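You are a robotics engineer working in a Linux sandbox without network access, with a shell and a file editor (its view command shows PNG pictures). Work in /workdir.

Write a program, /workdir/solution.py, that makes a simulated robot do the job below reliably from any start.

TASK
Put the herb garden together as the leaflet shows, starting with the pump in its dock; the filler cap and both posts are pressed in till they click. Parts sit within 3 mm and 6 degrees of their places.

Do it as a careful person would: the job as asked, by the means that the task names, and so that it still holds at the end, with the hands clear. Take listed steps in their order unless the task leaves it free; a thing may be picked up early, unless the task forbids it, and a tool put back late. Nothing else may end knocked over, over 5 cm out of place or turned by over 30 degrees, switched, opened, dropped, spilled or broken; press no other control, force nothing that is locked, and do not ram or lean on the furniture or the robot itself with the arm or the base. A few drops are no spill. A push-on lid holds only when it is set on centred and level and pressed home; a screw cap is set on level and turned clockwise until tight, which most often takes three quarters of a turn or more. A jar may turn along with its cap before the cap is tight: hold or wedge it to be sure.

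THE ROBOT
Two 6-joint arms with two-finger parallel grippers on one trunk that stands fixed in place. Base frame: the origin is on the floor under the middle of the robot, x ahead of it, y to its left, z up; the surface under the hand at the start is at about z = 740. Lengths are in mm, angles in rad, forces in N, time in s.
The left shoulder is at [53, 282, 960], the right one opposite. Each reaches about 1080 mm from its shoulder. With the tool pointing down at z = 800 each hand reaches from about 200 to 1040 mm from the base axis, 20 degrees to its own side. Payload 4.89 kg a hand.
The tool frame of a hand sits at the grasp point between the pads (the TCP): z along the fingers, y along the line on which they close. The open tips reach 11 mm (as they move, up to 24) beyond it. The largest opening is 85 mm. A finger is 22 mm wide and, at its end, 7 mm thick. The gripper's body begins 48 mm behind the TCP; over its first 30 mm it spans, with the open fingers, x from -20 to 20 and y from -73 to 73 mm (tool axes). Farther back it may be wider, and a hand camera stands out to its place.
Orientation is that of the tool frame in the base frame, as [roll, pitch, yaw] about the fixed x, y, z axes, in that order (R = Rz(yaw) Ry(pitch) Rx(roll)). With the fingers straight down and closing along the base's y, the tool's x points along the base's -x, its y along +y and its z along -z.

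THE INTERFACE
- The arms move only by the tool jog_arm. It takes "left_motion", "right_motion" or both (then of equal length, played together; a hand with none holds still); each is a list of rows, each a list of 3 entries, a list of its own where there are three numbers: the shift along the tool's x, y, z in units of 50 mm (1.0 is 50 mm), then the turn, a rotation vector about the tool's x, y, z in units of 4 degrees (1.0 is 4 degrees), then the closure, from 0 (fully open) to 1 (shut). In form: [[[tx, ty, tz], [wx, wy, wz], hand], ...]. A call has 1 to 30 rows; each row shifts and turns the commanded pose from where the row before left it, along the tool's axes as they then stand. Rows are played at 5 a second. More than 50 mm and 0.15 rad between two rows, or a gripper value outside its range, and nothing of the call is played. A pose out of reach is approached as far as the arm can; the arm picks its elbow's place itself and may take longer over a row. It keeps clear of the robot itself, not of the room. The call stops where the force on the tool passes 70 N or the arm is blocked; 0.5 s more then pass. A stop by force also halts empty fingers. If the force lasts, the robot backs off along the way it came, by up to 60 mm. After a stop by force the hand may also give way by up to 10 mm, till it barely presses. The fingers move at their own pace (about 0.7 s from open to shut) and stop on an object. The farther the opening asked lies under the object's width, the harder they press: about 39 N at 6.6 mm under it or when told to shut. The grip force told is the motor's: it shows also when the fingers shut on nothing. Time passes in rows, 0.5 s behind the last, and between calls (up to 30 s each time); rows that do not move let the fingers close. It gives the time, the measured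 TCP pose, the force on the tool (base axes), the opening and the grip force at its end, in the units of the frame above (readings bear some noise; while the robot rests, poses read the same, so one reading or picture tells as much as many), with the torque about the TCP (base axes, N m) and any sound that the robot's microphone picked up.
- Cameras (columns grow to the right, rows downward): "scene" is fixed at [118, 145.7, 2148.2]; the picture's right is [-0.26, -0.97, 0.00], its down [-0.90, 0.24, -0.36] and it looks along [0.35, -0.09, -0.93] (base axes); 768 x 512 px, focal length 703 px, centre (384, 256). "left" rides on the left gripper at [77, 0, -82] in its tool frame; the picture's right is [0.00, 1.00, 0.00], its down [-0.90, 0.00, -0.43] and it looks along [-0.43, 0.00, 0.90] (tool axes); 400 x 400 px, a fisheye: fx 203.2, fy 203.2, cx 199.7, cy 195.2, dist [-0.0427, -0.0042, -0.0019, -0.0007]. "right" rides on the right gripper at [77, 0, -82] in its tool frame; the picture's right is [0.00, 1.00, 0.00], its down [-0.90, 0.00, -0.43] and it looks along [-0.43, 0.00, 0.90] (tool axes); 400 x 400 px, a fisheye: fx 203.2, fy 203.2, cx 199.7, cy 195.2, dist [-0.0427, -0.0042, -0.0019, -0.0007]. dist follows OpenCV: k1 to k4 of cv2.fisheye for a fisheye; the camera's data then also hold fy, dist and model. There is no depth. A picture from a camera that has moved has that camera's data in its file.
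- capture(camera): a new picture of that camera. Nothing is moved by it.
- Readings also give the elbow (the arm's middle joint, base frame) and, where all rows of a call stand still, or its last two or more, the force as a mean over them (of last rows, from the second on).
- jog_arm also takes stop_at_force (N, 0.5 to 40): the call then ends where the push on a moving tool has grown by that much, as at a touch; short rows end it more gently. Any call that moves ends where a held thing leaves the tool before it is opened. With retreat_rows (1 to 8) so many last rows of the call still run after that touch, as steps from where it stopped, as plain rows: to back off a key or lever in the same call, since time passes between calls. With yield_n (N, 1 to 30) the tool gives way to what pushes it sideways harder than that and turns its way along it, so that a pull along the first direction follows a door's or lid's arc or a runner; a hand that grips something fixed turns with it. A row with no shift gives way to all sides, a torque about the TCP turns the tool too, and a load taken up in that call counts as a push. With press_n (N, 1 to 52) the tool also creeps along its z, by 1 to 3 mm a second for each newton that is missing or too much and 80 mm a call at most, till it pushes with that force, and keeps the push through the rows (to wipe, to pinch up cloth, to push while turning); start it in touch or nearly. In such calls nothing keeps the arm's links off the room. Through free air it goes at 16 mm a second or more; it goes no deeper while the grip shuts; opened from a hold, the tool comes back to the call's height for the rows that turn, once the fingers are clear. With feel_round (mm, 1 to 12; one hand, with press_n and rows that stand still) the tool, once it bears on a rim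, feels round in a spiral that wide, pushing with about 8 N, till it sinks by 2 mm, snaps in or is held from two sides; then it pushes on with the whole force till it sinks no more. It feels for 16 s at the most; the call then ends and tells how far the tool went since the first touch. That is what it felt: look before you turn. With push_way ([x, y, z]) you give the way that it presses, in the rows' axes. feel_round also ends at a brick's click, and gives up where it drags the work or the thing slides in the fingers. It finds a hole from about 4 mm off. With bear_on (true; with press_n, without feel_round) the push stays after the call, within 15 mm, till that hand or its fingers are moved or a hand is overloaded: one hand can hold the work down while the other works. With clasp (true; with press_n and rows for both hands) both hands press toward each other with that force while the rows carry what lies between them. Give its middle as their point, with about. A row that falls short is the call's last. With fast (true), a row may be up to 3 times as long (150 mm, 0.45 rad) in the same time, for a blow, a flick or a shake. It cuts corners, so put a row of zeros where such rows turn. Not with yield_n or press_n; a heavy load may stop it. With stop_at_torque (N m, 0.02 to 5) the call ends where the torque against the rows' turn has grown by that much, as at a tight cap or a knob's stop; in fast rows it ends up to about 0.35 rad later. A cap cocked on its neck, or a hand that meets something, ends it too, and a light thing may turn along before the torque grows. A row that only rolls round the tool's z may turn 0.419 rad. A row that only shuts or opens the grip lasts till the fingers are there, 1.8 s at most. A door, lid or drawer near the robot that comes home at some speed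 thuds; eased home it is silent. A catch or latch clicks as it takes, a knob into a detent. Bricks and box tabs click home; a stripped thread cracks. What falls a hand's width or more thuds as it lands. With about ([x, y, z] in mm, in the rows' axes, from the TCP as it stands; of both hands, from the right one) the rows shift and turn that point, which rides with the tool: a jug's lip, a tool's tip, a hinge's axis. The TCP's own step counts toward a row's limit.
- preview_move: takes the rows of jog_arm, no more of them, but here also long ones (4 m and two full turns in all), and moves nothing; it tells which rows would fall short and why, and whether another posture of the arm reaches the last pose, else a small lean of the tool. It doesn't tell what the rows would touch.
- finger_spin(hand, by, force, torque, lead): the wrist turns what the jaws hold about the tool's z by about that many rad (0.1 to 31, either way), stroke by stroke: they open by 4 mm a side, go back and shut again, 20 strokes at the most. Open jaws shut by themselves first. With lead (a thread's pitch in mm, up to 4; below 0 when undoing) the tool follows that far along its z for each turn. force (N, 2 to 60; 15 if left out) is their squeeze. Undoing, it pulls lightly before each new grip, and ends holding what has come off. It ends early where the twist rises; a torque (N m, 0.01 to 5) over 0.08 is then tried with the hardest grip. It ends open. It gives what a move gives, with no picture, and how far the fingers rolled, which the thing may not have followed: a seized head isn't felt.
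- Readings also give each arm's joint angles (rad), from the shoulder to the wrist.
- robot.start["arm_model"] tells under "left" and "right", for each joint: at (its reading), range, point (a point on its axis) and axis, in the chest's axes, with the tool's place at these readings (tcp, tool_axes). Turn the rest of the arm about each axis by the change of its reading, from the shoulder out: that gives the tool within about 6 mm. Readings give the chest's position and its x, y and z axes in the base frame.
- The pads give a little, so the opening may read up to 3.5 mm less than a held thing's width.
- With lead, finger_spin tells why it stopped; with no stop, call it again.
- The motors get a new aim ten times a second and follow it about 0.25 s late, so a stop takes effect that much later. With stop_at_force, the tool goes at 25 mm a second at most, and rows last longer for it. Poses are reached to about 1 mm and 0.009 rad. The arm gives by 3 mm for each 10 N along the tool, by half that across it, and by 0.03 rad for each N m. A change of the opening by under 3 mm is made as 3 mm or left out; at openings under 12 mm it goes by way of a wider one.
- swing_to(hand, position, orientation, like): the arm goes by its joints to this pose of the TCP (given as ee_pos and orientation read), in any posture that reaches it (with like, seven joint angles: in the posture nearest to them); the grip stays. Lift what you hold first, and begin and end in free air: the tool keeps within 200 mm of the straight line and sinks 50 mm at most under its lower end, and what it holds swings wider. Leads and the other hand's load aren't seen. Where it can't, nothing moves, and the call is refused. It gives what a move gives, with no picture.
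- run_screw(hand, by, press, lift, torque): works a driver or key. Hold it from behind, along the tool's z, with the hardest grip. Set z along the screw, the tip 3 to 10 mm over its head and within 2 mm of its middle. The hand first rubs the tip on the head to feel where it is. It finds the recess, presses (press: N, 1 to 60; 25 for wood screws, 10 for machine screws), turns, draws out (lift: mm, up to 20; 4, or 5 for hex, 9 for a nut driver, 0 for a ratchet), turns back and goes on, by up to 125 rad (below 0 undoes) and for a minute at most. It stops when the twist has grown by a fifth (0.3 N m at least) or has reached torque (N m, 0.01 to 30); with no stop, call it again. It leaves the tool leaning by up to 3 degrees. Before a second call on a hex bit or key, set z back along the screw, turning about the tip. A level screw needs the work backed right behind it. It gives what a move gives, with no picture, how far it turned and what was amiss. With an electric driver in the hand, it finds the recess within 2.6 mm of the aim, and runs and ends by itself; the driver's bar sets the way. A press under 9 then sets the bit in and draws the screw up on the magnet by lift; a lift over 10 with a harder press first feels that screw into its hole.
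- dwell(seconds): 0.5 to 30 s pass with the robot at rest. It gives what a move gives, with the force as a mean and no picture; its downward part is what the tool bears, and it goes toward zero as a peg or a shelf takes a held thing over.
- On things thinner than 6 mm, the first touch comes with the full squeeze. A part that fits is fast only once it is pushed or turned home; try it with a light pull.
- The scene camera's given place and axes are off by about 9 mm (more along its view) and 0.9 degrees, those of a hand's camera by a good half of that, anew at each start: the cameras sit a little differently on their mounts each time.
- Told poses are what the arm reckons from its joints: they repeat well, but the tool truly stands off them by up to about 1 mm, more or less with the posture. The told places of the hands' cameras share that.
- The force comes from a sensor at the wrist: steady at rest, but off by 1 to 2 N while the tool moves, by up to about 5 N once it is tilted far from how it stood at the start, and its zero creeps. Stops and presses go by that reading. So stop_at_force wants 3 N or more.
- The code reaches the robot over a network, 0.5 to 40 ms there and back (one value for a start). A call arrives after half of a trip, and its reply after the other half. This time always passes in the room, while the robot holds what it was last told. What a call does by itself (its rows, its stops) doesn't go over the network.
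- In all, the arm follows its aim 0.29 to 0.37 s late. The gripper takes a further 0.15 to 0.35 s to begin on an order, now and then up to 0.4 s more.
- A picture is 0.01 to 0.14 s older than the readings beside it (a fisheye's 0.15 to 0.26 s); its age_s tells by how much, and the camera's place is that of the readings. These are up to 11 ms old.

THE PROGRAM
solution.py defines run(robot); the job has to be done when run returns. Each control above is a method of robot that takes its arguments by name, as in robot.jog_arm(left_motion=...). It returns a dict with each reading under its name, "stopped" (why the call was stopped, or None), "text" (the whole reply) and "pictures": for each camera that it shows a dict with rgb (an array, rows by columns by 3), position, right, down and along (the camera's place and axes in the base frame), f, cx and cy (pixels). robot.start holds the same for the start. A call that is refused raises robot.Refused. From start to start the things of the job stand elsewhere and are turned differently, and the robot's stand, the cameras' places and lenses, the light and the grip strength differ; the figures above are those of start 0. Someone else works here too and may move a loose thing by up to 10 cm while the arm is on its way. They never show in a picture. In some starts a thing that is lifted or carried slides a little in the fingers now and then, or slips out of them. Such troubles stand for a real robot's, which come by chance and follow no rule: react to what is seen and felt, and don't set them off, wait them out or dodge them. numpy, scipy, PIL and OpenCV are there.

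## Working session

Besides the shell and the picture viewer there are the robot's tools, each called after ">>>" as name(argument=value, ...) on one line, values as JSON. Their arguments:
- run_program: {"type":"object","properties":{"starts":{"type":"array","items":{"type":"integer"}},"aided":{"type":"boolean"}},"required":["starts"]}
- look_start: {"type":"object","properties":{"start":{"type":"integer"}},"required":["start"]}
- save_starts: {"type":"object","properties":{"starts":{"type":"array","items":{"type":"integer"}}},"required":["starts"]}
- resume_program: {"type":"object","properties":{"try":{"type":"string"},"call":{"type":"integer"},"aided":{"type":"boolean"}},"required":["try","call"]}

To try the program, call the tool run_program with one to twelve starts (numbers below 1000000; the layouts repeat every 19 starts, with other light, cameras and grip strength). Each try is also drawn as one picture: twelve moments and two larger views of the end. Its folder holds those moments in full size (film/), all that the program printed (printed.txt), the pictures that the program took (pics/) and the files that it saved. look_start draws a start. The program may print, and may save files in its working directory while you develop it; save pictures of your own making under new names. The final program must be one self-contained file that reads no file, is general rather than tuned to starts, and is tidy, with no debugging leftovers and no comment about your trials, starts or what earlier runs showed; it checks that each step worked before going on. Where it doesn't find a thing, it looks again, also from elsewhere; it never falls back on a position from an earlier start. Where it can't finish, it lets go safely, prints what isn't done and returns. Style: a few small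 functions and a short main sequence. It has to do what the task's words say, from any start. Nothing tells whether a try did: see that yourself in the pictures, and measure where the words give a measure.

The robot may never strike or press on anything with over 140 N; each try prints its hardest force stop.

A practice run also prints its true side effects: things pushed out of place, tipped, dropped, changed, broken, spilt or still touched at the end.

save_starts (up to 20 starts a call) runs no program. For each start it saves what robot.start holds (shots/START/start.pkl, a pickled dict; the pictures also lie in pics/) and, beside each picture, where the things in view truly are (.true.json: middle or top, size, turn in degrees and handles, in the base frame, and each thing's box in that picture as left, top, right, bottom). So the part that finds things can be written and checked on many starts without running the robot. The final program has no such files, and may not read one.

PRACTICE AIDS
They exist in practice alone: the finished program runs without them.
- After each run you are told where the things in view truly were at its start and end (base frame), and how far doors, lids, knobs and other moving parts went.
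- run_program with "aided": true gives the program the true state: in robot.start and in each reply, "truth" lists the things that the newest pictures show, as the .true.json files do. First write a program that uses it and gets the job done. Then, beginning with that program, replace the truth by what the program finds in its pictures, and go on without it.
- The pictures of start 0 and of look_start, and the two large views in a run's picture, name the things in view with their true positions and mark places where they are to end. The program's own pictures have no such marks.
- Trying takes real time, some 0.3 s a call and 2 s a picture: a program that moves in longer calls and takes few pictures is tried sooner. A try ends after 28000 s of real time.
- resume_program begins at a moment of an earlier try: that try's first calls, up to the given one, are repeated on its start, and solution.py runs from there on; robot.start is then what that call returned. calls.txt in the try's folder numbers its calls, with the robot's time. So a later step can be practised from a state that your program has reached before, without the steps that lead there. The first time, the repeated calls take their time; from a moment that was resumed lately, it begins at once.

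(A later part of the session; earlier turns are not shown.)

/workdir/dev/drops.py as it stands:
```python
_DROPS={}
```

```bash
cd /workdir && wc -l src/* && cat dev/mk.sh
```

```text
   64 src/a_frames.py
  172 src/b_vision.py
  112 src/c_hand.py
  134 src/d_kit.py
  135 src/e_plan.py
   97 src/e_search.py
  353 src/f_bench.py
 1067 total
#!/bin/bash
# dev/mk.sh final | dev/mk.sh [run dir to resume from] ; practice drops come from dev/drops.py
cd /workdir; python - "$@" <<'Q'
import glob,sys
s='\n'.join(open(f).read() for f in sorted(glob.glob('src/*.py')))
if 'final' not in sys.argv: s+=open('dev/trace.py').read()+f'_RESUME={(sys.argv[1:] or [None])[0]!r}\n'+open('dev/drops.py').read()
open('solution.py','w').write(s); compile(s,'s','exec'); print(len(s.split('\n')),'lines')
Q
```

```bash
cd /workdir && cat src/a_frames.py src/b_vision.py
```

```text
"""Puts the herb garden together with the two hands and their cameras. Lengths in mm, angles in degrees."""
from contextlib import suppress
from dataclasses import dataclass, field

import cv2
import numpy as np
from numpy.linalg import inv, norm
from scipy.ndimage import gaussian_filter1d, map_coordinates
from scipy.optimize import least_squares
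from scipy.spatial.transform import Rotation


class Trouble(Exception):
    """A step did not work out."""


# ---------------------------------------------------------------- poses

def frame(x=0, y=0, z=0, yaw=0, pitch=0, roll=0):
    """A 4 x 4 pose, or a stack of them where the arguments are arrays."""
    values = np.stack(np.broadcast_arrays(x, y, z, yaw, pitch, roll), -1).astype(float)
    flat = values.reshape(-1, 6)
    poses = np.tile(np.eye(4), (len(flat), 1, 1))
    poses[:, :3, :3] = Rotation.from_euler('ZYX', flat[:, 3:], degrees=True).as_matrix()
    poses[:, :3, 3] = flat[:, :3]
    return poses.reshape(values.shape[:-1] + (4, 4))


def numbers(pose):
    """The arguments of frame that give this pose."""
    (xx, _, _), (xy, _, _), (xz, yz, zz) = pose[:3, :3]
    return np.r_[pose[:3, 3], np.degrees([np.arctan2(xy, xx), np.arctan2(-xz, np.hypot(xx, xy)), np.arctan2(yz, zz)])]


def carry(pose, points):
    """Points given in a pose's own frame, in the frame around it."""
    return points @ np.swapaxes(pose[..., :3, :3], -1, -2) + pose[..., None, :3, 3]


def unit(vectors):
    return vectors / (norm(vectors, axis=-1, keepdims=True) + 1e-9)


def gap(a, b):
    return norm(a[:3, 3] - b[:3, 3])


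def angle(a, b):
    """The angle between unit vectors."""
    return np.degrees(np.arccos((a * b).sum(-1).clip(-1, 1)))


def raised(poses, by):
    return frame(z=by) @ poses


def combinations(*axes):
    return [axis.ravel() for axis in np.meshgrid(*axes)]


UP = np.array([0., 0., 1.])
DOWN = frame(pitch=180)  # a tool with its fingers straight down and its camera toward the robot

RANDOM = np.random.default_rng(0)
# ---------------------------------------------------------------- seeing

GREEN, WHITE, BLUE, RED, BLACK, BROWN, PALE = range(7)


def tints(rgb):
    """One map for each colour, bright where the picture has that colour."""
    r, g, b = rgb.astype(float).transpose(2, 0, 1)
    green = g - (r + b) / 2
    black = -90 * np.log(np.maximum(r, b) + 30)
    brown = np.minimum(300 * (r - g - 1) / (g + 20), 150 - r)
    pale = 3 * np.minimum.reduce([g - b, g - r + 15, 0.17 * g - green]) + 0.6 * g
    return np.stack([green, np.minimum(r, b), (b - r) / 2, (r - g) / 2, black, brown, pale])


def passes(rgb):
    """One map for each colour, 0 where the picture can't have that colour and else 1."""
    r, g, b = rgb.astype(float).transpose(2, 0, 1)
    maps = np.ones((7, *r.shape))
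    maps[BROWN] = (g < 120) & (b > 0.66 * g - 6) & (r > 1.15 * g - 4)
    maps[PALE] = (g < 200) & (r < 1.25 * g + 3) & (r > 0.78 * g - 3)
    return maps


def sample(maps, colours, pixels, order=1):
    return map_coordinates(maps, np.broadcast_arrays(colours, pixels[..., 1], pixels[..., 0]), order=order, cval=np.nan)


def edges(colour, rings, hole, screen=(0, 0)):
    """Points on the edges of a solid (or hole) whose corners lie in these level rings.

    A row holds the point, the normals of the two faces that meet there, the solid's colour,
    and the height and radius of a disc that may screen it from view."""
    around, upward = np.roll(rings, -1, 1) - rings, np.diff(rings, axis=0)
    walls = unit(np.cross(around[:-1], upward)) * (-1 if hole else 1)
    lid = np.broadcast_to(UP, walls[:1].shape)
    faces = np.concatenate([-lid, walls, lid])
    groups = [(rings, around, faces[:-1], faces[1:]), (rings[:-1], upward, np.roll(walls, 1, 1), walls)]
    rows = []
    for group in groups[:1 if hole else 2]:
        for start, run, a, b in zip(*(part.reshape(-1, 3) for part in group)):
            count = int(norm(run) ** 0.6 / 1.6) + 1
            rows += [np.r_[start + run * (i + 0.5) / count, a, b, colour, screen] for i in range(count)]
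    return np.array(rows)


def turned(colour, *profile, at=(0, 0), hole=False, screen=(0, 0)):
    """A round solid from pairs of height and radius."""
    turn = np.radians(np.arange(0, 360, 15))
    rings = [np.c_[at[0] + r * np.cos(turn), at[1] + r * np.sin(turn), 0 * turn + z] for z, r in profile]
    return edges(colour, np.array(rings), hole, screen)


def block(colour, length, width, foot, top, at=(0, 0), hole=False):
    corners = np.array([[1, -1], [1, 1], [-1, 1], [-1, -1]]) * (length / 2, width / 2) + at
    return edges(colour, np.array([np.c_[corners, [z] * 4] for z in (foot, top)]), hole)


class View:
    """A picture of a hand's camera, with the hand itself blanked out."""

    def __init__(self, hand, picture):
        self.hand, self.pose, self.lens = hand, hand.pose, picture
        blank = np.full(picture['rgb'].shape[:2], 1, np.uint8)
        cv2.circle(blank, (round(picture['cx']), round(picture['cy'])), round(picture['f']), 0, -1)
        for *centre, radius in gripper(hand.width):
            seen = carry(inv(hand.mount), np.array([centre]))
            size = picture['f'] * (radius + 4) / norm(seen)
            cv2.circle(blank, tuple(self.pixels(seen)[0].astype(int).tolist()), int(size), 1, -1)
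        self.tints, self.passes = np.where(blank, np.nan, tints(picture['rgb'])), passes(picture['rgb'])

    def camera(self):
        return self.pose @ self.hand.mount

    def pixels(self, points):
        """Where points given in the camera's frame show in the picture."""
        lens, aside = self.lens, norm(points[..., :2], axis=-1, keepdims=True) + 1e-9
        off_axis = np.minimum(np.arctan2(aside, points[..., 2:]), 1.4)
        bent = off_axis * np.polyval([*lens['dist'][::-1], 1], off_axis ** 2)
        return points[..., :2] * bent / aside * (lens['f'], lens['fy']) + (lens['cx'], lens['cy'])

    def outline(self, shape, poses):
        """The shape's outline at each pose: the pose's index, the points, their outward directions and colours."""
        eyes = (inv(poses) @ self.camera())[:, :3, 3]
        points, a, b = shape[:, :3], shape[:, 3:6], shape[:, 6:9]
        facing_a, facing_b = (eyes @ n.T - (points * n).sum(1) for n in (a, b))
        i, k = np.nonzero(facing_a * facing_b < 0)
        sight = eyes[i] - points[k]
        share = (shape[k, 10] - points[k, 2]) / sight[:, 2]
        shows = (share <= 0) | (norm(points[k, :2] + share[:, None] * sight[:, :2], axis=1) >= shape[k, 11])
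        i, k = i[shows], k[shows]
        return i, points[k], unit(a[k] * abs(facing_b[i, k, None]) + b[k] * abs(facing_a[i, k, None])), shape[k, 9]


def match(shape, poses, views, probe=2.5):
    """For each pose, the share of the shape's outline that shows with the right colour inside."""
    hits, seen, whole = np.zeros((3, len(poses)))
    for view in views:
        i, points, outward, colours = view.outline(shape, poses)
        pairs = points[:, None] + outward[:, None] * np.array([[-probe], [probe]])
        pixels = view.pixels(carry((inv(view.camera()) @ poses)[i], pairs))
        inner, outer = sample(view.tints, colours[:, None], pixels).T
        contrast = np.minimum(np.tanh((inner - outer) / 18), sample(view.passes, colours, pixels[:, 0], 0))
        hits += np.bincount(i, np.nan_to_num(contrast), len(poses))
        seen += np.bincount(i, np.isfinite(contrast), len(poses))
        whole += np.bincount(i, minlength=len(poses))
    return hits / np.maximum(seen, whole * min(0.5, 1.7 / len(views)) + 1)


def trace(shape, pose, view, reach):
    """Outline points of the shape, the edges seen within reach (pixels) of them, and the directions across."""
    _, points, outward, colours = view.outline(shape, pose[None])
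    placed = inv(view.camera()) @ pose
    expected = view.pixels(carry(placed, points))
    across = unit(view.pixels(carry(placed, points + outward)) - expected)
    steps = np.arange(-reach - 1.5, reach + 1.6, 0.1)
    profiles = sample(view.tints, colours[:, None], expected[:, None] + across[:, None] * steps[:, None])
    slopes = np.nan_to_num(-10 * gaussian_filter1d(profiles, 7, axis=1, order=1, mode='nearest'))
    offsets = steps[slopes.argmax(1)]
    good = (abs(offsets) < reach) & (slopes.max(1) > 3) & np.isfinite(profiles).all(1)
    return points[good], (expected + across * offsets[:, None])[good], across[good]


def fit(shape, pose, views, spread, mount_spread=(0,) * 6, reaches=(4, 2.5, 1.5, 1.5)):
    """The pose at which the shape's outline lies on the edges in the views.

    The spreads tell how far the pose and the camera's mount may be off; the mount is corrected too."""
    scale = np.r_[spread, mount_spread, 0.4]
    free, hand = np.nonzero(scale)[0], views[-1].hand
    first, mount, shifts = pose, hand.mount, np.zeros(len(scale))

    def apply(values):
        shifts[free] = values * scale[free]
        hand.mount = mount @ frame(*shifts[6:12])
        return frame(*shifts[:3]) @ first @ frame(0, 0, 0, *shifts[3:6])

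    def misfit(values, traces):
        trial = apply(values)
        return np.concatenate([0.3 * values] + [
            ((view.pixels(carry(inv(view.camera()) @ trial, points)) - found) * across).sum(1) + shifts[12]
            for view, (points, found, across) in zip(views, traces)])

    values = np.zeros(len(free))
    for reach in reaches:
        traces = [trace(shape, pose, view, reach) for view in views]
        values = least_squares(misfit, values, args=(traces,), loss='cauchy', f_scale=0.25 * reach, max_nfev=20).x
        pose = apply(values)
    return pose


def thinned(shape, count):
    return shape[RANDOM.permutation(len(shape))[:count]]


def peaks(shape, poses, views, probe, count, apart):
    """Those of the poses that match best, at some distance from one another."""
    shape, best = thinned(shape, 250), []
    scores = np.concatenate([match(shape, poses[i:i + 3000], views, probe) for i in range(0, len(poses), 3000)])
    while len(best) < count and scores.max() > 0:
        best.append(poses[scores.argmax()])
        scores[norm(poses[:, :3, 3] - best[-1][:3, 3], axis=1) < apart] = 0
    return best


def climb(shape, pose, views, spread):
    """A pose near the given one that matches better, found by ever finer random trials."""
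    shape, middle = thinned(shape, 500), shape[:, :3].mean(0)
    for share in np.geomspace(1, 0.2, 8):
        shifts = np.vstack([np.zeros(6), RANDOM.normal(size=(120, 6)) * spread * share]).T
        trials = frame(*shifts[:3]) @ pose @ frame(*middle, *shifts[3:]) @ frame(*-middle)
        pose = trials[match(shape, trials, views, 1.5 + 0.7 * share * spread[0]).argmax()]
    return pose
```

```bash
cd /workdir && cat src/c_hand.py src/d_kit.py
```

```text
# ---------------------------------------------------------------- the hands

def tip(opening):
    """How far the finger tips reach beyond the TCP."""
    return np.sqrt(57.15 ** 2 - (opening / 2 - 5.4) ** 2) - 32.85


def gripper(opening):
    """Balls (centre and radius, in the tool's frame) that fill the fingers and the palm."""
    side, end = opening / 2, tip(opening)
    pads = [(x, side + 4, end - back, 4) for x in (-7, 0, 7) for back in (4, 12, 22, 33)]
    links = [(side + 7, end - 14), (side + 12, end - 27), (side + 17, end - 39), (side + 23, end - 51),
             (side + 7, end - 45), (side / 2 + 10, end / 2 - 61), (side / 2 + 40, end - 67)]
    palm = [(x, y, -82, 20) for x in (-19, 19) for y in (8, 26)]
    balls = np.array(pads + [(x, y, z, 8) for x in (-6, 6) for y, z in links] + palm)
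    return np.vstack([balls, balls * (1, -1, 1, 1)])


class Hand:
    """One arm with its gripper and camera."""

    def __init__(self, robot, side):
        self.robot, self.side, self.out = robot, side, 1 if side == 'left' else -1
        self.read(robot.start)
        self.aim, self.opening = self.pose, 85
        self.held, self.hold, self.span = None, None, 0  # the thing in the fingers, its pose in the tool's frame, its width
        self.clicked = False
        self.rest = frame(370, 400 * self.out, 1080) @ DOWN
        picture = robot.start['pictures'][side]
        camera = frame(*picture['position'])
        camera[:3, :3] = Rotation.from_matrix(np.c_[picture['right'], picture['down'], picture['along']]).as_matrix()
        self.mount = inv(self.pose) @ camera

    def read(self, reply):
        roll, pitch, yaw = np.degrees(reply[self.side + '_orientation'])
        self.pose = frame(*reply[self.side + '_ee_pos'], yaw, pitch, roll)
        self.width, self.force = reply[self.side + '_grip_width'], np.array(reply[self.side + '_force'])
        self.reply = reply

    def play(self, poses, **options):
        """Runs through the poses, one a row, and tells whether the call was stopped."""
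        rows = []
        for last, pose in zip([self.aim, *poses], poses):
            step = inv(last) @ pose
            turn = Rotation.from_matrix(step[:3, :3]).as_rotvec(degrees=True)
            rows.append([list(step[:3, 3] / 50), list(turn / 4), 1 - self.opening / 85])
        try:
            self.read(self.robot.jog_arm(**{self.side + '_motion': rows}, **options))
        except self.robot.Refused as refusal:
            raise Trouble(f'the {self.side} arm refused to move: {refusal}') from refusal
        stopped, lag = self.reply['stopped'], numbers(inv(poses[-1]) @ self.pose)
        self.aim = poses[-1] @ frame(*lag * (1 if stopped or norm(lag) > 3 else 0.3))
        self.clicked |= 'snap' in str(self.reply.get('heard'))
        if self.held and ('left the tool' in str(stopped) or self.width < self.span - 7):
            thing, self.held = self.held, None
            thing.lost = self.pose @ self.hold
            raise Trouble(f'the {thing.kind.name} slipped out of the fingers')
        return stopped

    def posture(self, poses):
        """For tool poses: balls that fill the arm, the reach to spare, the arm's bearing and the wrist's twist."""
        shoulder, along = np.array([60, 420 * self.out, 960]), poses[:, :3, 2]
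        wrist = poses[:, :3, 3] - 242 * along - shoulder
        bearing = np.arctan2(wrist[:, 1], wrist[:, 0]) + self.out * np.arcsin(134 / norm(wrist[:, :2], axis=1).clip(134))
        across = np.c_[-np.sin(bearing), np.cos(bearing), 0 * bearing]
        link = unit(np.cross(along, across))
        joint = wrist - 100 * link + 134 * self.out * across
        span = norm(joint, axis=1, keepdims=True)
        ahead = (span ** 2 + 425 ** 2 - 392 ** 2) / (2 * span)
        elbow = unit(joint) * ahead + np.cross(unit(joint), across) * np.sqrt((425 ** 2 - ahead ** 2).clip(0))
        centres = [wrist + 130 * along, wrist + 65 * along, wrist, wrist - 100 * link, *np.linspace(joint, elbow, 6)]
        twist = np.arctan2(-(link * poses[:, :3, 1]).sum(1), -(link * poses[:, :3, 0]).sum(1))
        return np.stack(centres, 1) + shoulder, 817 - span[:, 0], np.degrees(bearing), np.degrees(twist)

    def angles(self, pose):
        """A tool pose as numbers, with the yaw counted within the wrist's travel."""
        values = numbers(pose @ DOWN)
        _, _, bearing, twist = self.posture(pose[None])
        values[3] += 360 * np.round((bearing[0] + twist[0] - values[3]) / 360)
        return values

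    def path(self, stops, step):
        """Poses at even steps from the present aim through the stops."""
        corners, poses = [self.angles(pose) for pose in [self.aim, *stops]], []
        for a, b in zip(corners, corners[1:]):
            count = int(np.ceil(max(norm(b[:3] - a[:3]) / step, abs(b[3:] - a[3:]).sum() / 7.5)))
            poses += list(frame(*np.linspace(a, b, count + 1).T) @ DOWN)[1:]
        return poses or [stops[-1]]

    def move(self, *stops):
        """Goes through the stops and comes to rest at the last."""
        for way in (stops, stops[-1:], stops[-1:]):
            poses = self.path(way, 25 if self.held else 40) + [stops[-1]] * 2
            for first in range(0, len(poses), 30):
                if self.play(poses[first:first + 30]):
                    raise Trouble(f'the {self.side} arm was stopped: {self.reply["stopped"]}')
            if gap(self.pose, stops[-1]) < 4:
                return
        raise Trouble(f'the {self.side} arm fell short')

    def creep(self, target, step, force):
        """Goes slowly toward the target and tells whether it touched something on the way."""
        poses = self.path([target], max(step, gap(self.aim, target) / 27))
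        return bool(self.play(poses + [target] * 2, stop_at_force=force))

    def grip(self, opening):
        self.opening = min(opening, 85)
        self.play([self.aim])

    def look(self):
        return View(self, self.robot.capture(camera=self.side)['pictures'][self.side])

# ---------------------------------------------------------------- the kit

TABLE, TRAY = 740, 744
ANY_TURN, HALF_TURN = np.arange(0, 360, 10), np.array([0, 180])


@dataclass(eq=False)
class Kind:
    """A kind of part, described in a frame at the middle of its foot."""
    name: str
    shape: np.ndarray           # what the cameras look for
    bodies: list                # what the hands keep clear of: x, y, half length, half width, height, corner radius
    width: float = 0            # between the fingers
    grip: tuple = (0, 0, 0, 0)  # x, y, height of the finger tips and yaw of the grip
    turns: np.ndarray = None    # the turns that leave the part as it was
    entry: float = 0            # how deep it goes into its seat
    play: float = 0             # a touch up to this far above the seat means that it went in
    push: float = 0             # the force, in N, with which it is pushed home
    clicks: bool = False
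    righting: tuple = ()        # other heights of the finger tips, for when it has fallen over
    rest: float = 0             # the pitch at which it rests safely on the table
    holders: list = ()          # where parts may stand in it

    @property
    def round(self):
        return self.turns is ANY_TURN

    @property
    def height(self):
        return max(body[4] for body in self.bodies)

    @property
    def size(self):
        return abs(self.shape[:, :2]).max()


@dataclass(eq=False)
class Step:
    """A step of the leaflet: a part goes into its seat on the base."""
    kind: Kind
    base: Kind
    place: np.ndarray   # of the mate, in the base's frame
    mate: np.ndarray    # the shape that takes the part
    height: float       # of the seated part's foot in the mate's frame


@dataclass(eq=False)
class Thing:
    kind: Kind
    pose: np.ndarray
    step: Step = None           # the step that it has done
    lost: np.ndarray = None     # while its pose is not known: where to look for it
    tried: list = field(default_factory=list)  # the tool poses in which it was to be taken

    @property
    def fallen(self):
        return self.pose[2, 2] < 0.7

    @property
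    def opening(self):
        """The opening of fingers that are clear of it."""
        return 10 + (2 * self.kind.size if self.fallen and self.kind.round else self.kind.width)


def round_body(radius, height, x=0, y=0):
    return x, y, radius, radius, height, radius


def walls(length, width, height):
    x, y = length / 2, width / 2
    return [body for side in (-1, 1) for body in ((0, side * (y - 1.5), x, 1.5, height, 0), (side * (x - 1.5), 0, 1.5, y, height, 0))]


def tray(places, radius, height):
    bodies = [(0, 0, 170, 140, 4, 0), *walls(340, 280, 11)] + [round_body(radius, height, *place) for place in places]
    return Kind('tray', block(BLUE, 340, 280, 0, 11), bodies, holders=[frame(*place, TRAY - TABLE) for place in places])


def bore(radius, top):
    return turned(GREEN, (top - 2.5, radius), (top, radius), hole=True)


CELLS = [(x, 22) for x in (-84, -28, 28, 84)]
SOCKETS = [(-134, 22), (134, 22)]
FLOAT_HOLE, FILLER_HOLE, DOCK = (-100, -36), (100, -36), (127, 13)
HOLES = [(cell, 19.3) for cell in CELLS] + [(FLOAT_HOLE, 7.1), (FILLER_HOLE, 12.8)]
PLATE = block(GREEN, 309.6, 132, 9.5, 12)
DOCK_RIM = np.vstack([block(BLUE, 47, 36.3, 7, 16), block(BLUE, 42.5, 32, 7, 16, hole=True)])
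COLLAR = turned(BLACK, (36.5, 22.7), (37.5, 22.7), (45.2, 18.5))
TUBE = turned(PALE, *((z, 8) for z in np.linspace(0, 152, 7)), screen=(162, 5))
PINS = np.vstack([turned(BLACK, (164, 4), (178, 4), at=(x, 0)) for x, _ in SOCKETS])

ROOM = Kind('table, leaflet and freezer', None,
            [(0, 0, 600, 600, TABLE, 0), (0, 260, 215, 100, 1060, 0), (855, 190, 300, 410, 1640, 0)])
PARKED = Kind('resting arm', None, [(0, 0, 110, 110, 450, 110)])
TRAYS = {'left': tray([(x, 107) for x in (10, 75, 135)], 12, 32), 'right': tray([(x, 0) for x in (-120, -40, 40, 120)], 15, 12)}
TANK = Kind('tank', np.vstack([block(WHITE, 310, 131.4, 0, 67), block(BLACK, 36, 47, 7, 16, at=DOCK)]),
            [(0, 0, 155, 66, 7, 0), (*DOCK, 18, 23.5, 16, 0), *walls(310, 132, 67)])
PUMP = Kind('pump', np.vstack([block(BLACK, 40, 30, 0, 38)] + 3 * [turned(BLUE, (38, 5), (50, 5))]),
            [(0, 0, 20, 15, 38, 0), round_body(5, 50)], 40, (0, 0, 26, 90), HALF_TURN,
            entry=10, play=5.5, righting=(14,))
DECK = Kind('deck', np.vstack([PLATE] + [turned(GREEN, (9.5, r), (12, r), at=at, hole=True) for at, r in HOLES]),
            [(0, 0, 155, 66, 12, 0), (0, -26, 30, 6, 32, 0)] + [round_body(12.5, 30, *at) for at in SOCKETS],
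            12, (0, -26, 16, 0), np.array([0]), entry=9, play=3.5)
BASKET = Kind('basket', np.vstack([COLLAR, turned(BLACK, (47.3, 15.5), (47.4, 15.5), screen=(47.2, 1000)),
                                   turned(BLACK, (0, 13), (33, 17.5), screen=(37, 22.7))]),
              [round_body(21, 37), round_body(19, 47.5)], 38, (0, 0, 39, 0), ANY_TURN, entry=35, play=15)
PELLET = Kind('pellet', turned(BROWN, (0, 9.3), (51, 13.8)), [round_body(13.5, 54)],
              27, (0, 0, 44, 0), ANY_TURN, entry=45, play=20, righting=(24,))
DOME = Kind('dome', turned(PALE, (0, 22.7), (25.6, 22.7), (30.2, 19.3), (35, 9)), [round_body(23, 35)],
            45, (0, 0, 10, 0), ANY_TURN, entry=20, play=12, push=5)
CAP = Kind('filler cap', np.vstack([turned(BLUE, (7, 17), (9.5, 17), screen=(25, 9)), turned(BLUE, (9.5, 9), (25, 9))]),
           [round_body(17, 9.5), round_body(9, 25)], 18, (0, 0, 13, 0), ANY_TURN,
           entry=7, play=5, push=35, clicks=True, righting=(11,))
FLOAT = Kind('float stick', np.vstack([turned(WHITE, (0, 6.5), (44, 6.5), screen=(48, 11.5)),
                                       turned(WHITE, (46, 11), (50, 11), screen=(75, 8)),
                                       turned(RED, (50, 7), (81, 7), screen=(48, 11))]),
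             [round_body(11, 50), round_body(7, 81)], 14, (0, 0, 60, 0), ANY_TURN, entry=46, play=20, righting=(55,), rest=90)
POST = Kind('post', np.vstack([TUBE[TUBE[:, 2] > 0], turned(BLACK, (152, 4.5), (166, 4.5), screen=(150, 8))]),
            [round_body(8, 166)], 16, (0, 0, 125, 0), ANY_TURN,
            entry=18, play=12, push=35, clicks=True, righting=(60, 90, 120), rest=90)
BAR = Kind('light bar', np.vstack([block(WHITE, 304, 40, 0, 16), block(GREEN, 200, 14, 15.9, 16)]
                                  + [turned(WHITE, (15, 5.4), (16, 5.4), at=(x, 0), hole=True) for x, _ in SOCKETS]),
           [(0, 0, 152, 20, 16, 0)], 40, (0, 0, 4, 0), HALF_TURN, entry=14, play=4.5)

LOOSE_PARTS = {'left': {PUMP: 1, CAP: 1, FLOAT: 1, POST: 2, BAR: 1}, 'right': {BASKET: 4, PELLET: 4, DOME: 4}}

STEPS = [Step(PUMP, TANK, frame(*DOCK, 0, 90), DOCK_RIM, 7), Step(DECK, TANK, frame(), TANK.shape, 60)]
STEPS += [Step(BASKET, DECK, frame(*cell), bore(19.3, 12), -23) for cell in CELLS]
STEPS += [Step(PELLET, DECK, frame(*cell, -23), BASKET.shape, 3) for cell in CELLS]
STEPS += [Step(DOME, DECK, frame(*cell, -23), COLLAR, 38.3) for cell in CELLS]
STEPS += [Step(CAP, DECK, frame(*FILLER_HOLE), bore(12.8, 12), 5), Step(FLOAT, DECK, frame(*FLOAT_HOLE), bore(7.1, 12), -33.5)]
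STEPS += [Step(POST, DECK, frame(*socket), bore(8.35, 29.4), 12) for socket in SOCKETS[::-1]]
STEPS += [Step(BAR, DECK, frame(0, 22), PINS, 164)]
```

```bash
cd /workdir && cat src/e_plan.py src/e_search.py
```

```text
# ---------------------------------------------------------------- planning

BLOCKED = 1000  # the cost from which a pose can't be taken


def beside(points, body):
    """How far the points, seen from above, lie outside the body."""
    x, y, length, width, _, corner = body
    beyond = abs(points[..., :2] - (x, y)) - (length - corner, width - corner)
    return norm(beyond.clip(0), axis=-1) + beyond.max(-1).clip(None, 0) - corner


def clearances(things, centres, radii=0):
    """For each set of balls, the least distance to each of the things."""
    result = []
    for thing in things:
        local, least = carry(inv(thing.pose), centres), np.inf
        for body in thing.kind.bodies:
            aside, above = beside(local, body), np.maximum(local[..., 2] - body[4], -local[..., 2])
            distance = np.where((aside > 0) & (above > 0), np.hypot(aside, above), np.maximum(aside, above))
            least = np.minimum(least, (distance - radii).min(-1))
        result.append(least)
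    return np.stack(result, -1)


def risk(hand, poses, opening, things, comfort=4, load=np.zeros((0, 3)), travel=162):
    """How tight these tool poses are, in room, in reach and in the wrist's travel."""
    arm, spare, _, twist = hand.posture(poses)
    balls = np.vstack([gripper(opening), (83, 0, -95, 30), np.c_[load, np.zeros(len(load))]])
    centres = np.concatenate([carry(poses, balls[:, :3]), arm], 1)
    other = Thing(PARKED, frame(*hand.rest[:3, 3] * (1, -1, 1) - 20 * UP))
    room = clearances([*things, other], centres, np.r_[balls[:, 3], 45, 45, [58] * 8])
    cost = 20 * np.exp(-room.clip(0) / comfort).sum(1) + 20 * np.exp(-spare.clip(0) / 20) + (twist / 110) ** 2
    excess = np.max([1 - room.min(1), 4 - spare, abs(twist) - travel], 0)
    return cost + (excess > 0) * BLOCKED * (1 + excess / 10)


def lean(tools):
    return angle(tools[:, :3, 2], -UP)


def overhead(poses, kind):
    """The poses straight above these from which a hand travels with such a part."""
    return raised(poses, np.maximum(kind.entry + 30, 930 - poses[..., 2, 3]))


def work_risk(hand, poses, thing, things):
    """The risk of gripping or releasing the thing at these tool poses and of rising from there."""
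    return (risk(hand, poses, thing.opening, things + [thing]) + risk(hand, overhead(poses, thing.kind), thing.opening, things)
            + lean(poses) / 5)


def grasps(thing, goal):
    """Sets of tool poses, in the thing's frame, that grip it from above both where it is and at the goal.

    Those of a set differ only by a turn about the thing. Each set comes with the tool's least lean at the goal."""
    kind, (x, y, tips, yaw) = thing.kind, thing.kind.grip
    fallen = thing.fallen or Thing(kind, goal).fallen
    turns = kind.turns if kind.round else np.arange(0, 360, 90 if fallen else 180)
    for pitch in sorted(range(-170, 181, 10), key=abs):
        cos, sin = np.cos(np.radians(pitch)), np.sin(np.radians(pitch))
        corner = 11 * (abs(cos) + abs(sin))
        outward = fallen * np.sign(sin.round(2)) * max(corner + 2 - kind.width / 2, 0)
        heights = [height + corner for height in fallen and kind.righting or [tips]]
        for height in heights if cos > -0.1 else [0.68 * kind.height - corner]:
            options = frame(x, y, height, yaw + turns) @ frame(outward, pitch=pitch) @ DOWN @ frame(z=11 - tip(kind.width))
            least, options = lean(goal @ options).min(), options[lean(thing.pose @ options) < 65]
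            if len(options) and least < 72:
                yield least, options


def release(hand, kind, hold, goal, others):
    """The cost and the best tool pose in which a part, held like this, is at the goal."""
    tools = goal @ frame(yaw=kind.turns) @ inv(hold)
    costs = work_risk(hand, tools, Thing(kind, goal), others)
    return costs.min(), tools[costs.argmin()]


def plan(hands, thing, goal, others):
    """The cost, hand and grasp (in the thing's frame) of the best way to bring the thing to the goal."""
    best = BLOCKED, None, None
    for least, options in grasps(thing, goal):
        tools = thing.pose @ options
        repeats = sum(10 * np.exp(-2 * norm(tools[:, :3, :3] - tool[:3, :3], axis=(1, 2))) for tool in thing.tried)
        for hand in hands:
            crossing = 12 * (hand.out * thing.pose[1, 3] < hand.out * goal[1, 3] - 50)
            if crossing + (least + lean(tools).min()) / 5 > best[0]:
                continue
            costs = crossing + repeats + work_risk(hand, tools, thing, others)
            for i in costs.argsort()[:1 if thing.kind.round else 2]:
                if costs[i] < best[0]:
                    cost = costs[i] + release(hand, thing.kind, inv(options[i]), goal, others)[0]
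                    best = min(best, (cost, hand, options[i]), key=lambda way: way[0])
    return best


def viewpoint(hand, spot, distance, side, like, things):
    """A tool pose, turned much like the given one, whose camera sees the spot from about that far and from that side."""
    heading, slant = numbers(like @ DOWN)[3:5]
    yaw, pitch, aside, farther = combinations(range(-180, 180, 30), range(-40, 21, 10), (5, 15, 25, 35), (0, 20, 45, 80, 130))
    poses = frame(yaw=heading + yaw, pitch=pitch) @ DOWN
    cameras = poses @ hand.mount @ frame(roll=aside)
    poses[:, :3, 3] = spot - cameras[:, :3, 2] * (distance + farther[:, None]) - cameras[:, :3, 3]
    costs = 0.5 * angle(cameras[:, :3, 2], -side) + 0.1 * farther + 0.04 * abs(yaw) + 0.1 * abs(pitch - slant)
    for count in (150, len(poses)):
        best = np.argsort(costs)[:count]
        totals = costs[best] + risk(hand, poses[best], 85, things, 10)
        if totals.min() < costs[best].max():
            break
    if totals.min() >= BLOCKED:
        raise Trouble(f'the {hand.side} camera has no free view')
    return poses[best[totals.argmin()]]


def route(hand, target, things):
    """Two poses through which the hand and its load get to the target over whatever is in the way."""
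    load = np.zeros((0, 3))
    if hand.held:
        points = hand.held.kind.shape[::8, :3]
        load = carry(hand.hold, np.vstack([points, points * (1, 1, 0)]))
    level, best = max(hand.aim[2, 3], target[2, 3]), (np.inf, None)
    for inward, upright in ((0, False), (60, False), (100, True), (150, False), (200, True), (280, False)):
        ends = [frame(*numbers(end @ DOWN)[:4]) @ DOWN if upright else end for end in (hand.aim, target)]
        for extra in (0, 25, 50, 90, 130, 180):
            if 0.03 * (inward + extra) > best[0]:
                break
            stops = [frame(*inward * unit(hand.rest[:2, 3] - end[:2, 3]), level + extra - end[2, 3]) @ end for end in ends]
            path = np.array([hand.aim] + hand.path(stops + [target], 15))
            risks = risk(hand, path, max(hand.width, hand.opening), things, 10, load, 178)
            cost = risks.mean() + 0.03 * (inward + extra)
            if cost < best[0] and risks.max() < max(BLOCKED, risks[0] + 50):
                best = cost, stops
    if best[1] is None:
        raise Trouble(f'the {hand.side} hand has no free way')
    return best[1]
# ---------------------------------------------------------------- searching

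SEEN, SURE = 0.42, 0.6  # the matches from which a part counts as seen, and as seen beyond doubt


def slack(kind, shift, height=0, tilt=0):
    """How far each of a pose's numbers may be off for such a part."""
    yaw = 0 if kind.round else max(shift / 2, tilt)
    return np.array([shift, shift, height, yaw, tilt, tilt])


def score(shape, pose, views):
    return match(shape, pose[None], views)[0]


def middle(kind, pose):
    return (pose @ frame(z=kind.height / 2))[:3, 3]


def offset(kind, pose, goal):
    """How far the part is from the goal, at its farthest point."""
    points = kind.shape[:, :3] * ((0, 0, 1) if kind.round else 1)
    return norm(carry(goal @ frame(yaw=kind.turns), points) - carry(pose, points), axis=-1).max(-1).min()


def apart(kind, pose, things):
    """Whether a part at this pose would stay out of the things."""
    core = carry(pose, np.linspace((0, 0, 0.3 * kind.height), (0, 0, 0.7 * kind.height), 5))
    return not things or clearances(things, core).min() > 0.4 * min(kind.size, kind.height / 2)


def search(kind, views, around, span, count=1, things=(), holders=()):
    """Up to count poses, within the span (x, y) of the given one or in the holders, at which such a part stands level."""
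    step = 12 if kind.size > 100 else 5
    turn = np.degrees(step / kind.size)
    turns = [0] if kind.round else np.arange(-(30 // turn), 30 // turn + 1) * turn
    x, y, yaw = combinations(*(np.arange(-half, half + 1, step) for half in span), turns)
    seeds = peaks(kind.shape, frame(x, y) @ around @ frame(yaw=yaw), views, 0.7 * step + 1, 2 * count + 3, kind.size + 10)
    poses = [fit(kind.shape, climb(kind.shape, pose, views, slack(kind, step / 2)), views, slack(kind, 3, 3 * (kind.size < 100)))
             for pose in [*seeds, *holders]]
    found = []
    for pose in sorted(poses, key=lambda pose: -score(kind.shape, pose, views) - 0.15 * any(gap(pose, at) < 6 for at in holders)):
        if score(kind.shape, pose, views) > SEEN and apart(kind, pose, [*things, *found]):
            found.append(Thing(kind, pose))
    return found[:count]


def resting(kind, poses, things):
    """The poses, raised or lowered till the part just touches what stands under it."""
    points = carry(poses, thinned(kind.shape, 60)[:, :3])
    points = np.concatenate([points, poses[:, None, :3, 3]], 1)
    corner = points.min((0, 1))
    cells = ((points - corner) / 3).round().astype(int)
    grid = corner + 3 * np.stack(np.indices((*cells.max((0, 1))[:2] + 1, 1)), -1)[:, :, 0]
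    heights = np.full(grid.shape[:2], float(TABLE))
    for thing in things:
        for body in thing.kind.bodies if thing.pose[2, 2] > 0.98 else []:
            under = beside(carry(inv(thing.pose), grid), body) < 0
            heights[under] = heights[under].clip(thing.pose[2, 3] + body[4])
    return raised(poses, (heights[cells[..., 0], cells[..., 1]] - points[..., 2]).max(1))


def centred(kind, poses):
    """The poses of parts that have their middle at the given ones."""
    return poses @ frame(z=-kind.height / 2)


def scatter(kind, around, span, things, count):
    """Random poses in which a part that fell near the given one may have come to rest: standing, lying or leaning."""
    x, y, yaw = RANDOM.normal(size=(3, count)) * np.array([[span], [span], [15 if kind.size > 100 else 180]])
    tilt = np.choose(RANDOM.integers(6, size=count), [0, 90, 90, 180, *RANDOM.random((2, count)) * [[90], [180]]])
    toward = RANDOM.choice(kind.turns if kind.round else [0, 90, 180, 270], count)
    poses = frame(*middle(kind, around)) @ frame(x, y, 0, numbers(around)[3] + yaw + toward, tilt) @ frame(yaw=-toward)
    poses = resting(kind, centred(kind, poses), things)
    return poses[poses[:, 2, 3] < TABLE + 250]


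def refine(kind, pose, views):
    """The match and pose of a part that is roughly at the pose and may be tilted; it is taken as level if that fits as well."""
    pose = climb(kind.shape, pose, views, slack(kind, 5, 5, 500 / max(kind.size, kind.height / 2, 40)))
    pose = fit(kind.shape, pose, views, slack(kind, 3, 3, 4))
    found = [(score(kind.shape, pose, views), pose)]
    if angle(pose[:3, 2], UP) < 20:
        level = fit(kind.shape, centred(kind, frame(*middle(kind, pose), numbers(pose)[3])), views, slack(kind, 3, 3))
        found.append((score(kind.shape, level, views) + 0.06, level))
    return max(found, key=lambda entry: entry[0])


def hunt(kind, seeds, seats, views, things):
    """The match and pose of the likeliest part, from rough seeds and from seats that it may have fallen into."""
    found = [(0, None)]
    for pose in peaks(kind.shape, seeds, views, 5, 20, 12):
        value, pose = refine(kind, pose, views)
        if apart(kind, pose, things):
            found.append((value - 0.02 * np.clip(gap(pose, resting(kind, pose[None], things)[0]) - 2, 0, 8), pose))
    found += [entry for seat in seats for entry in [refine(kind, seat, views)] if gap(entry[1], seat) < 15]
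    return max(found, key=lambda entry: entry[0])
```

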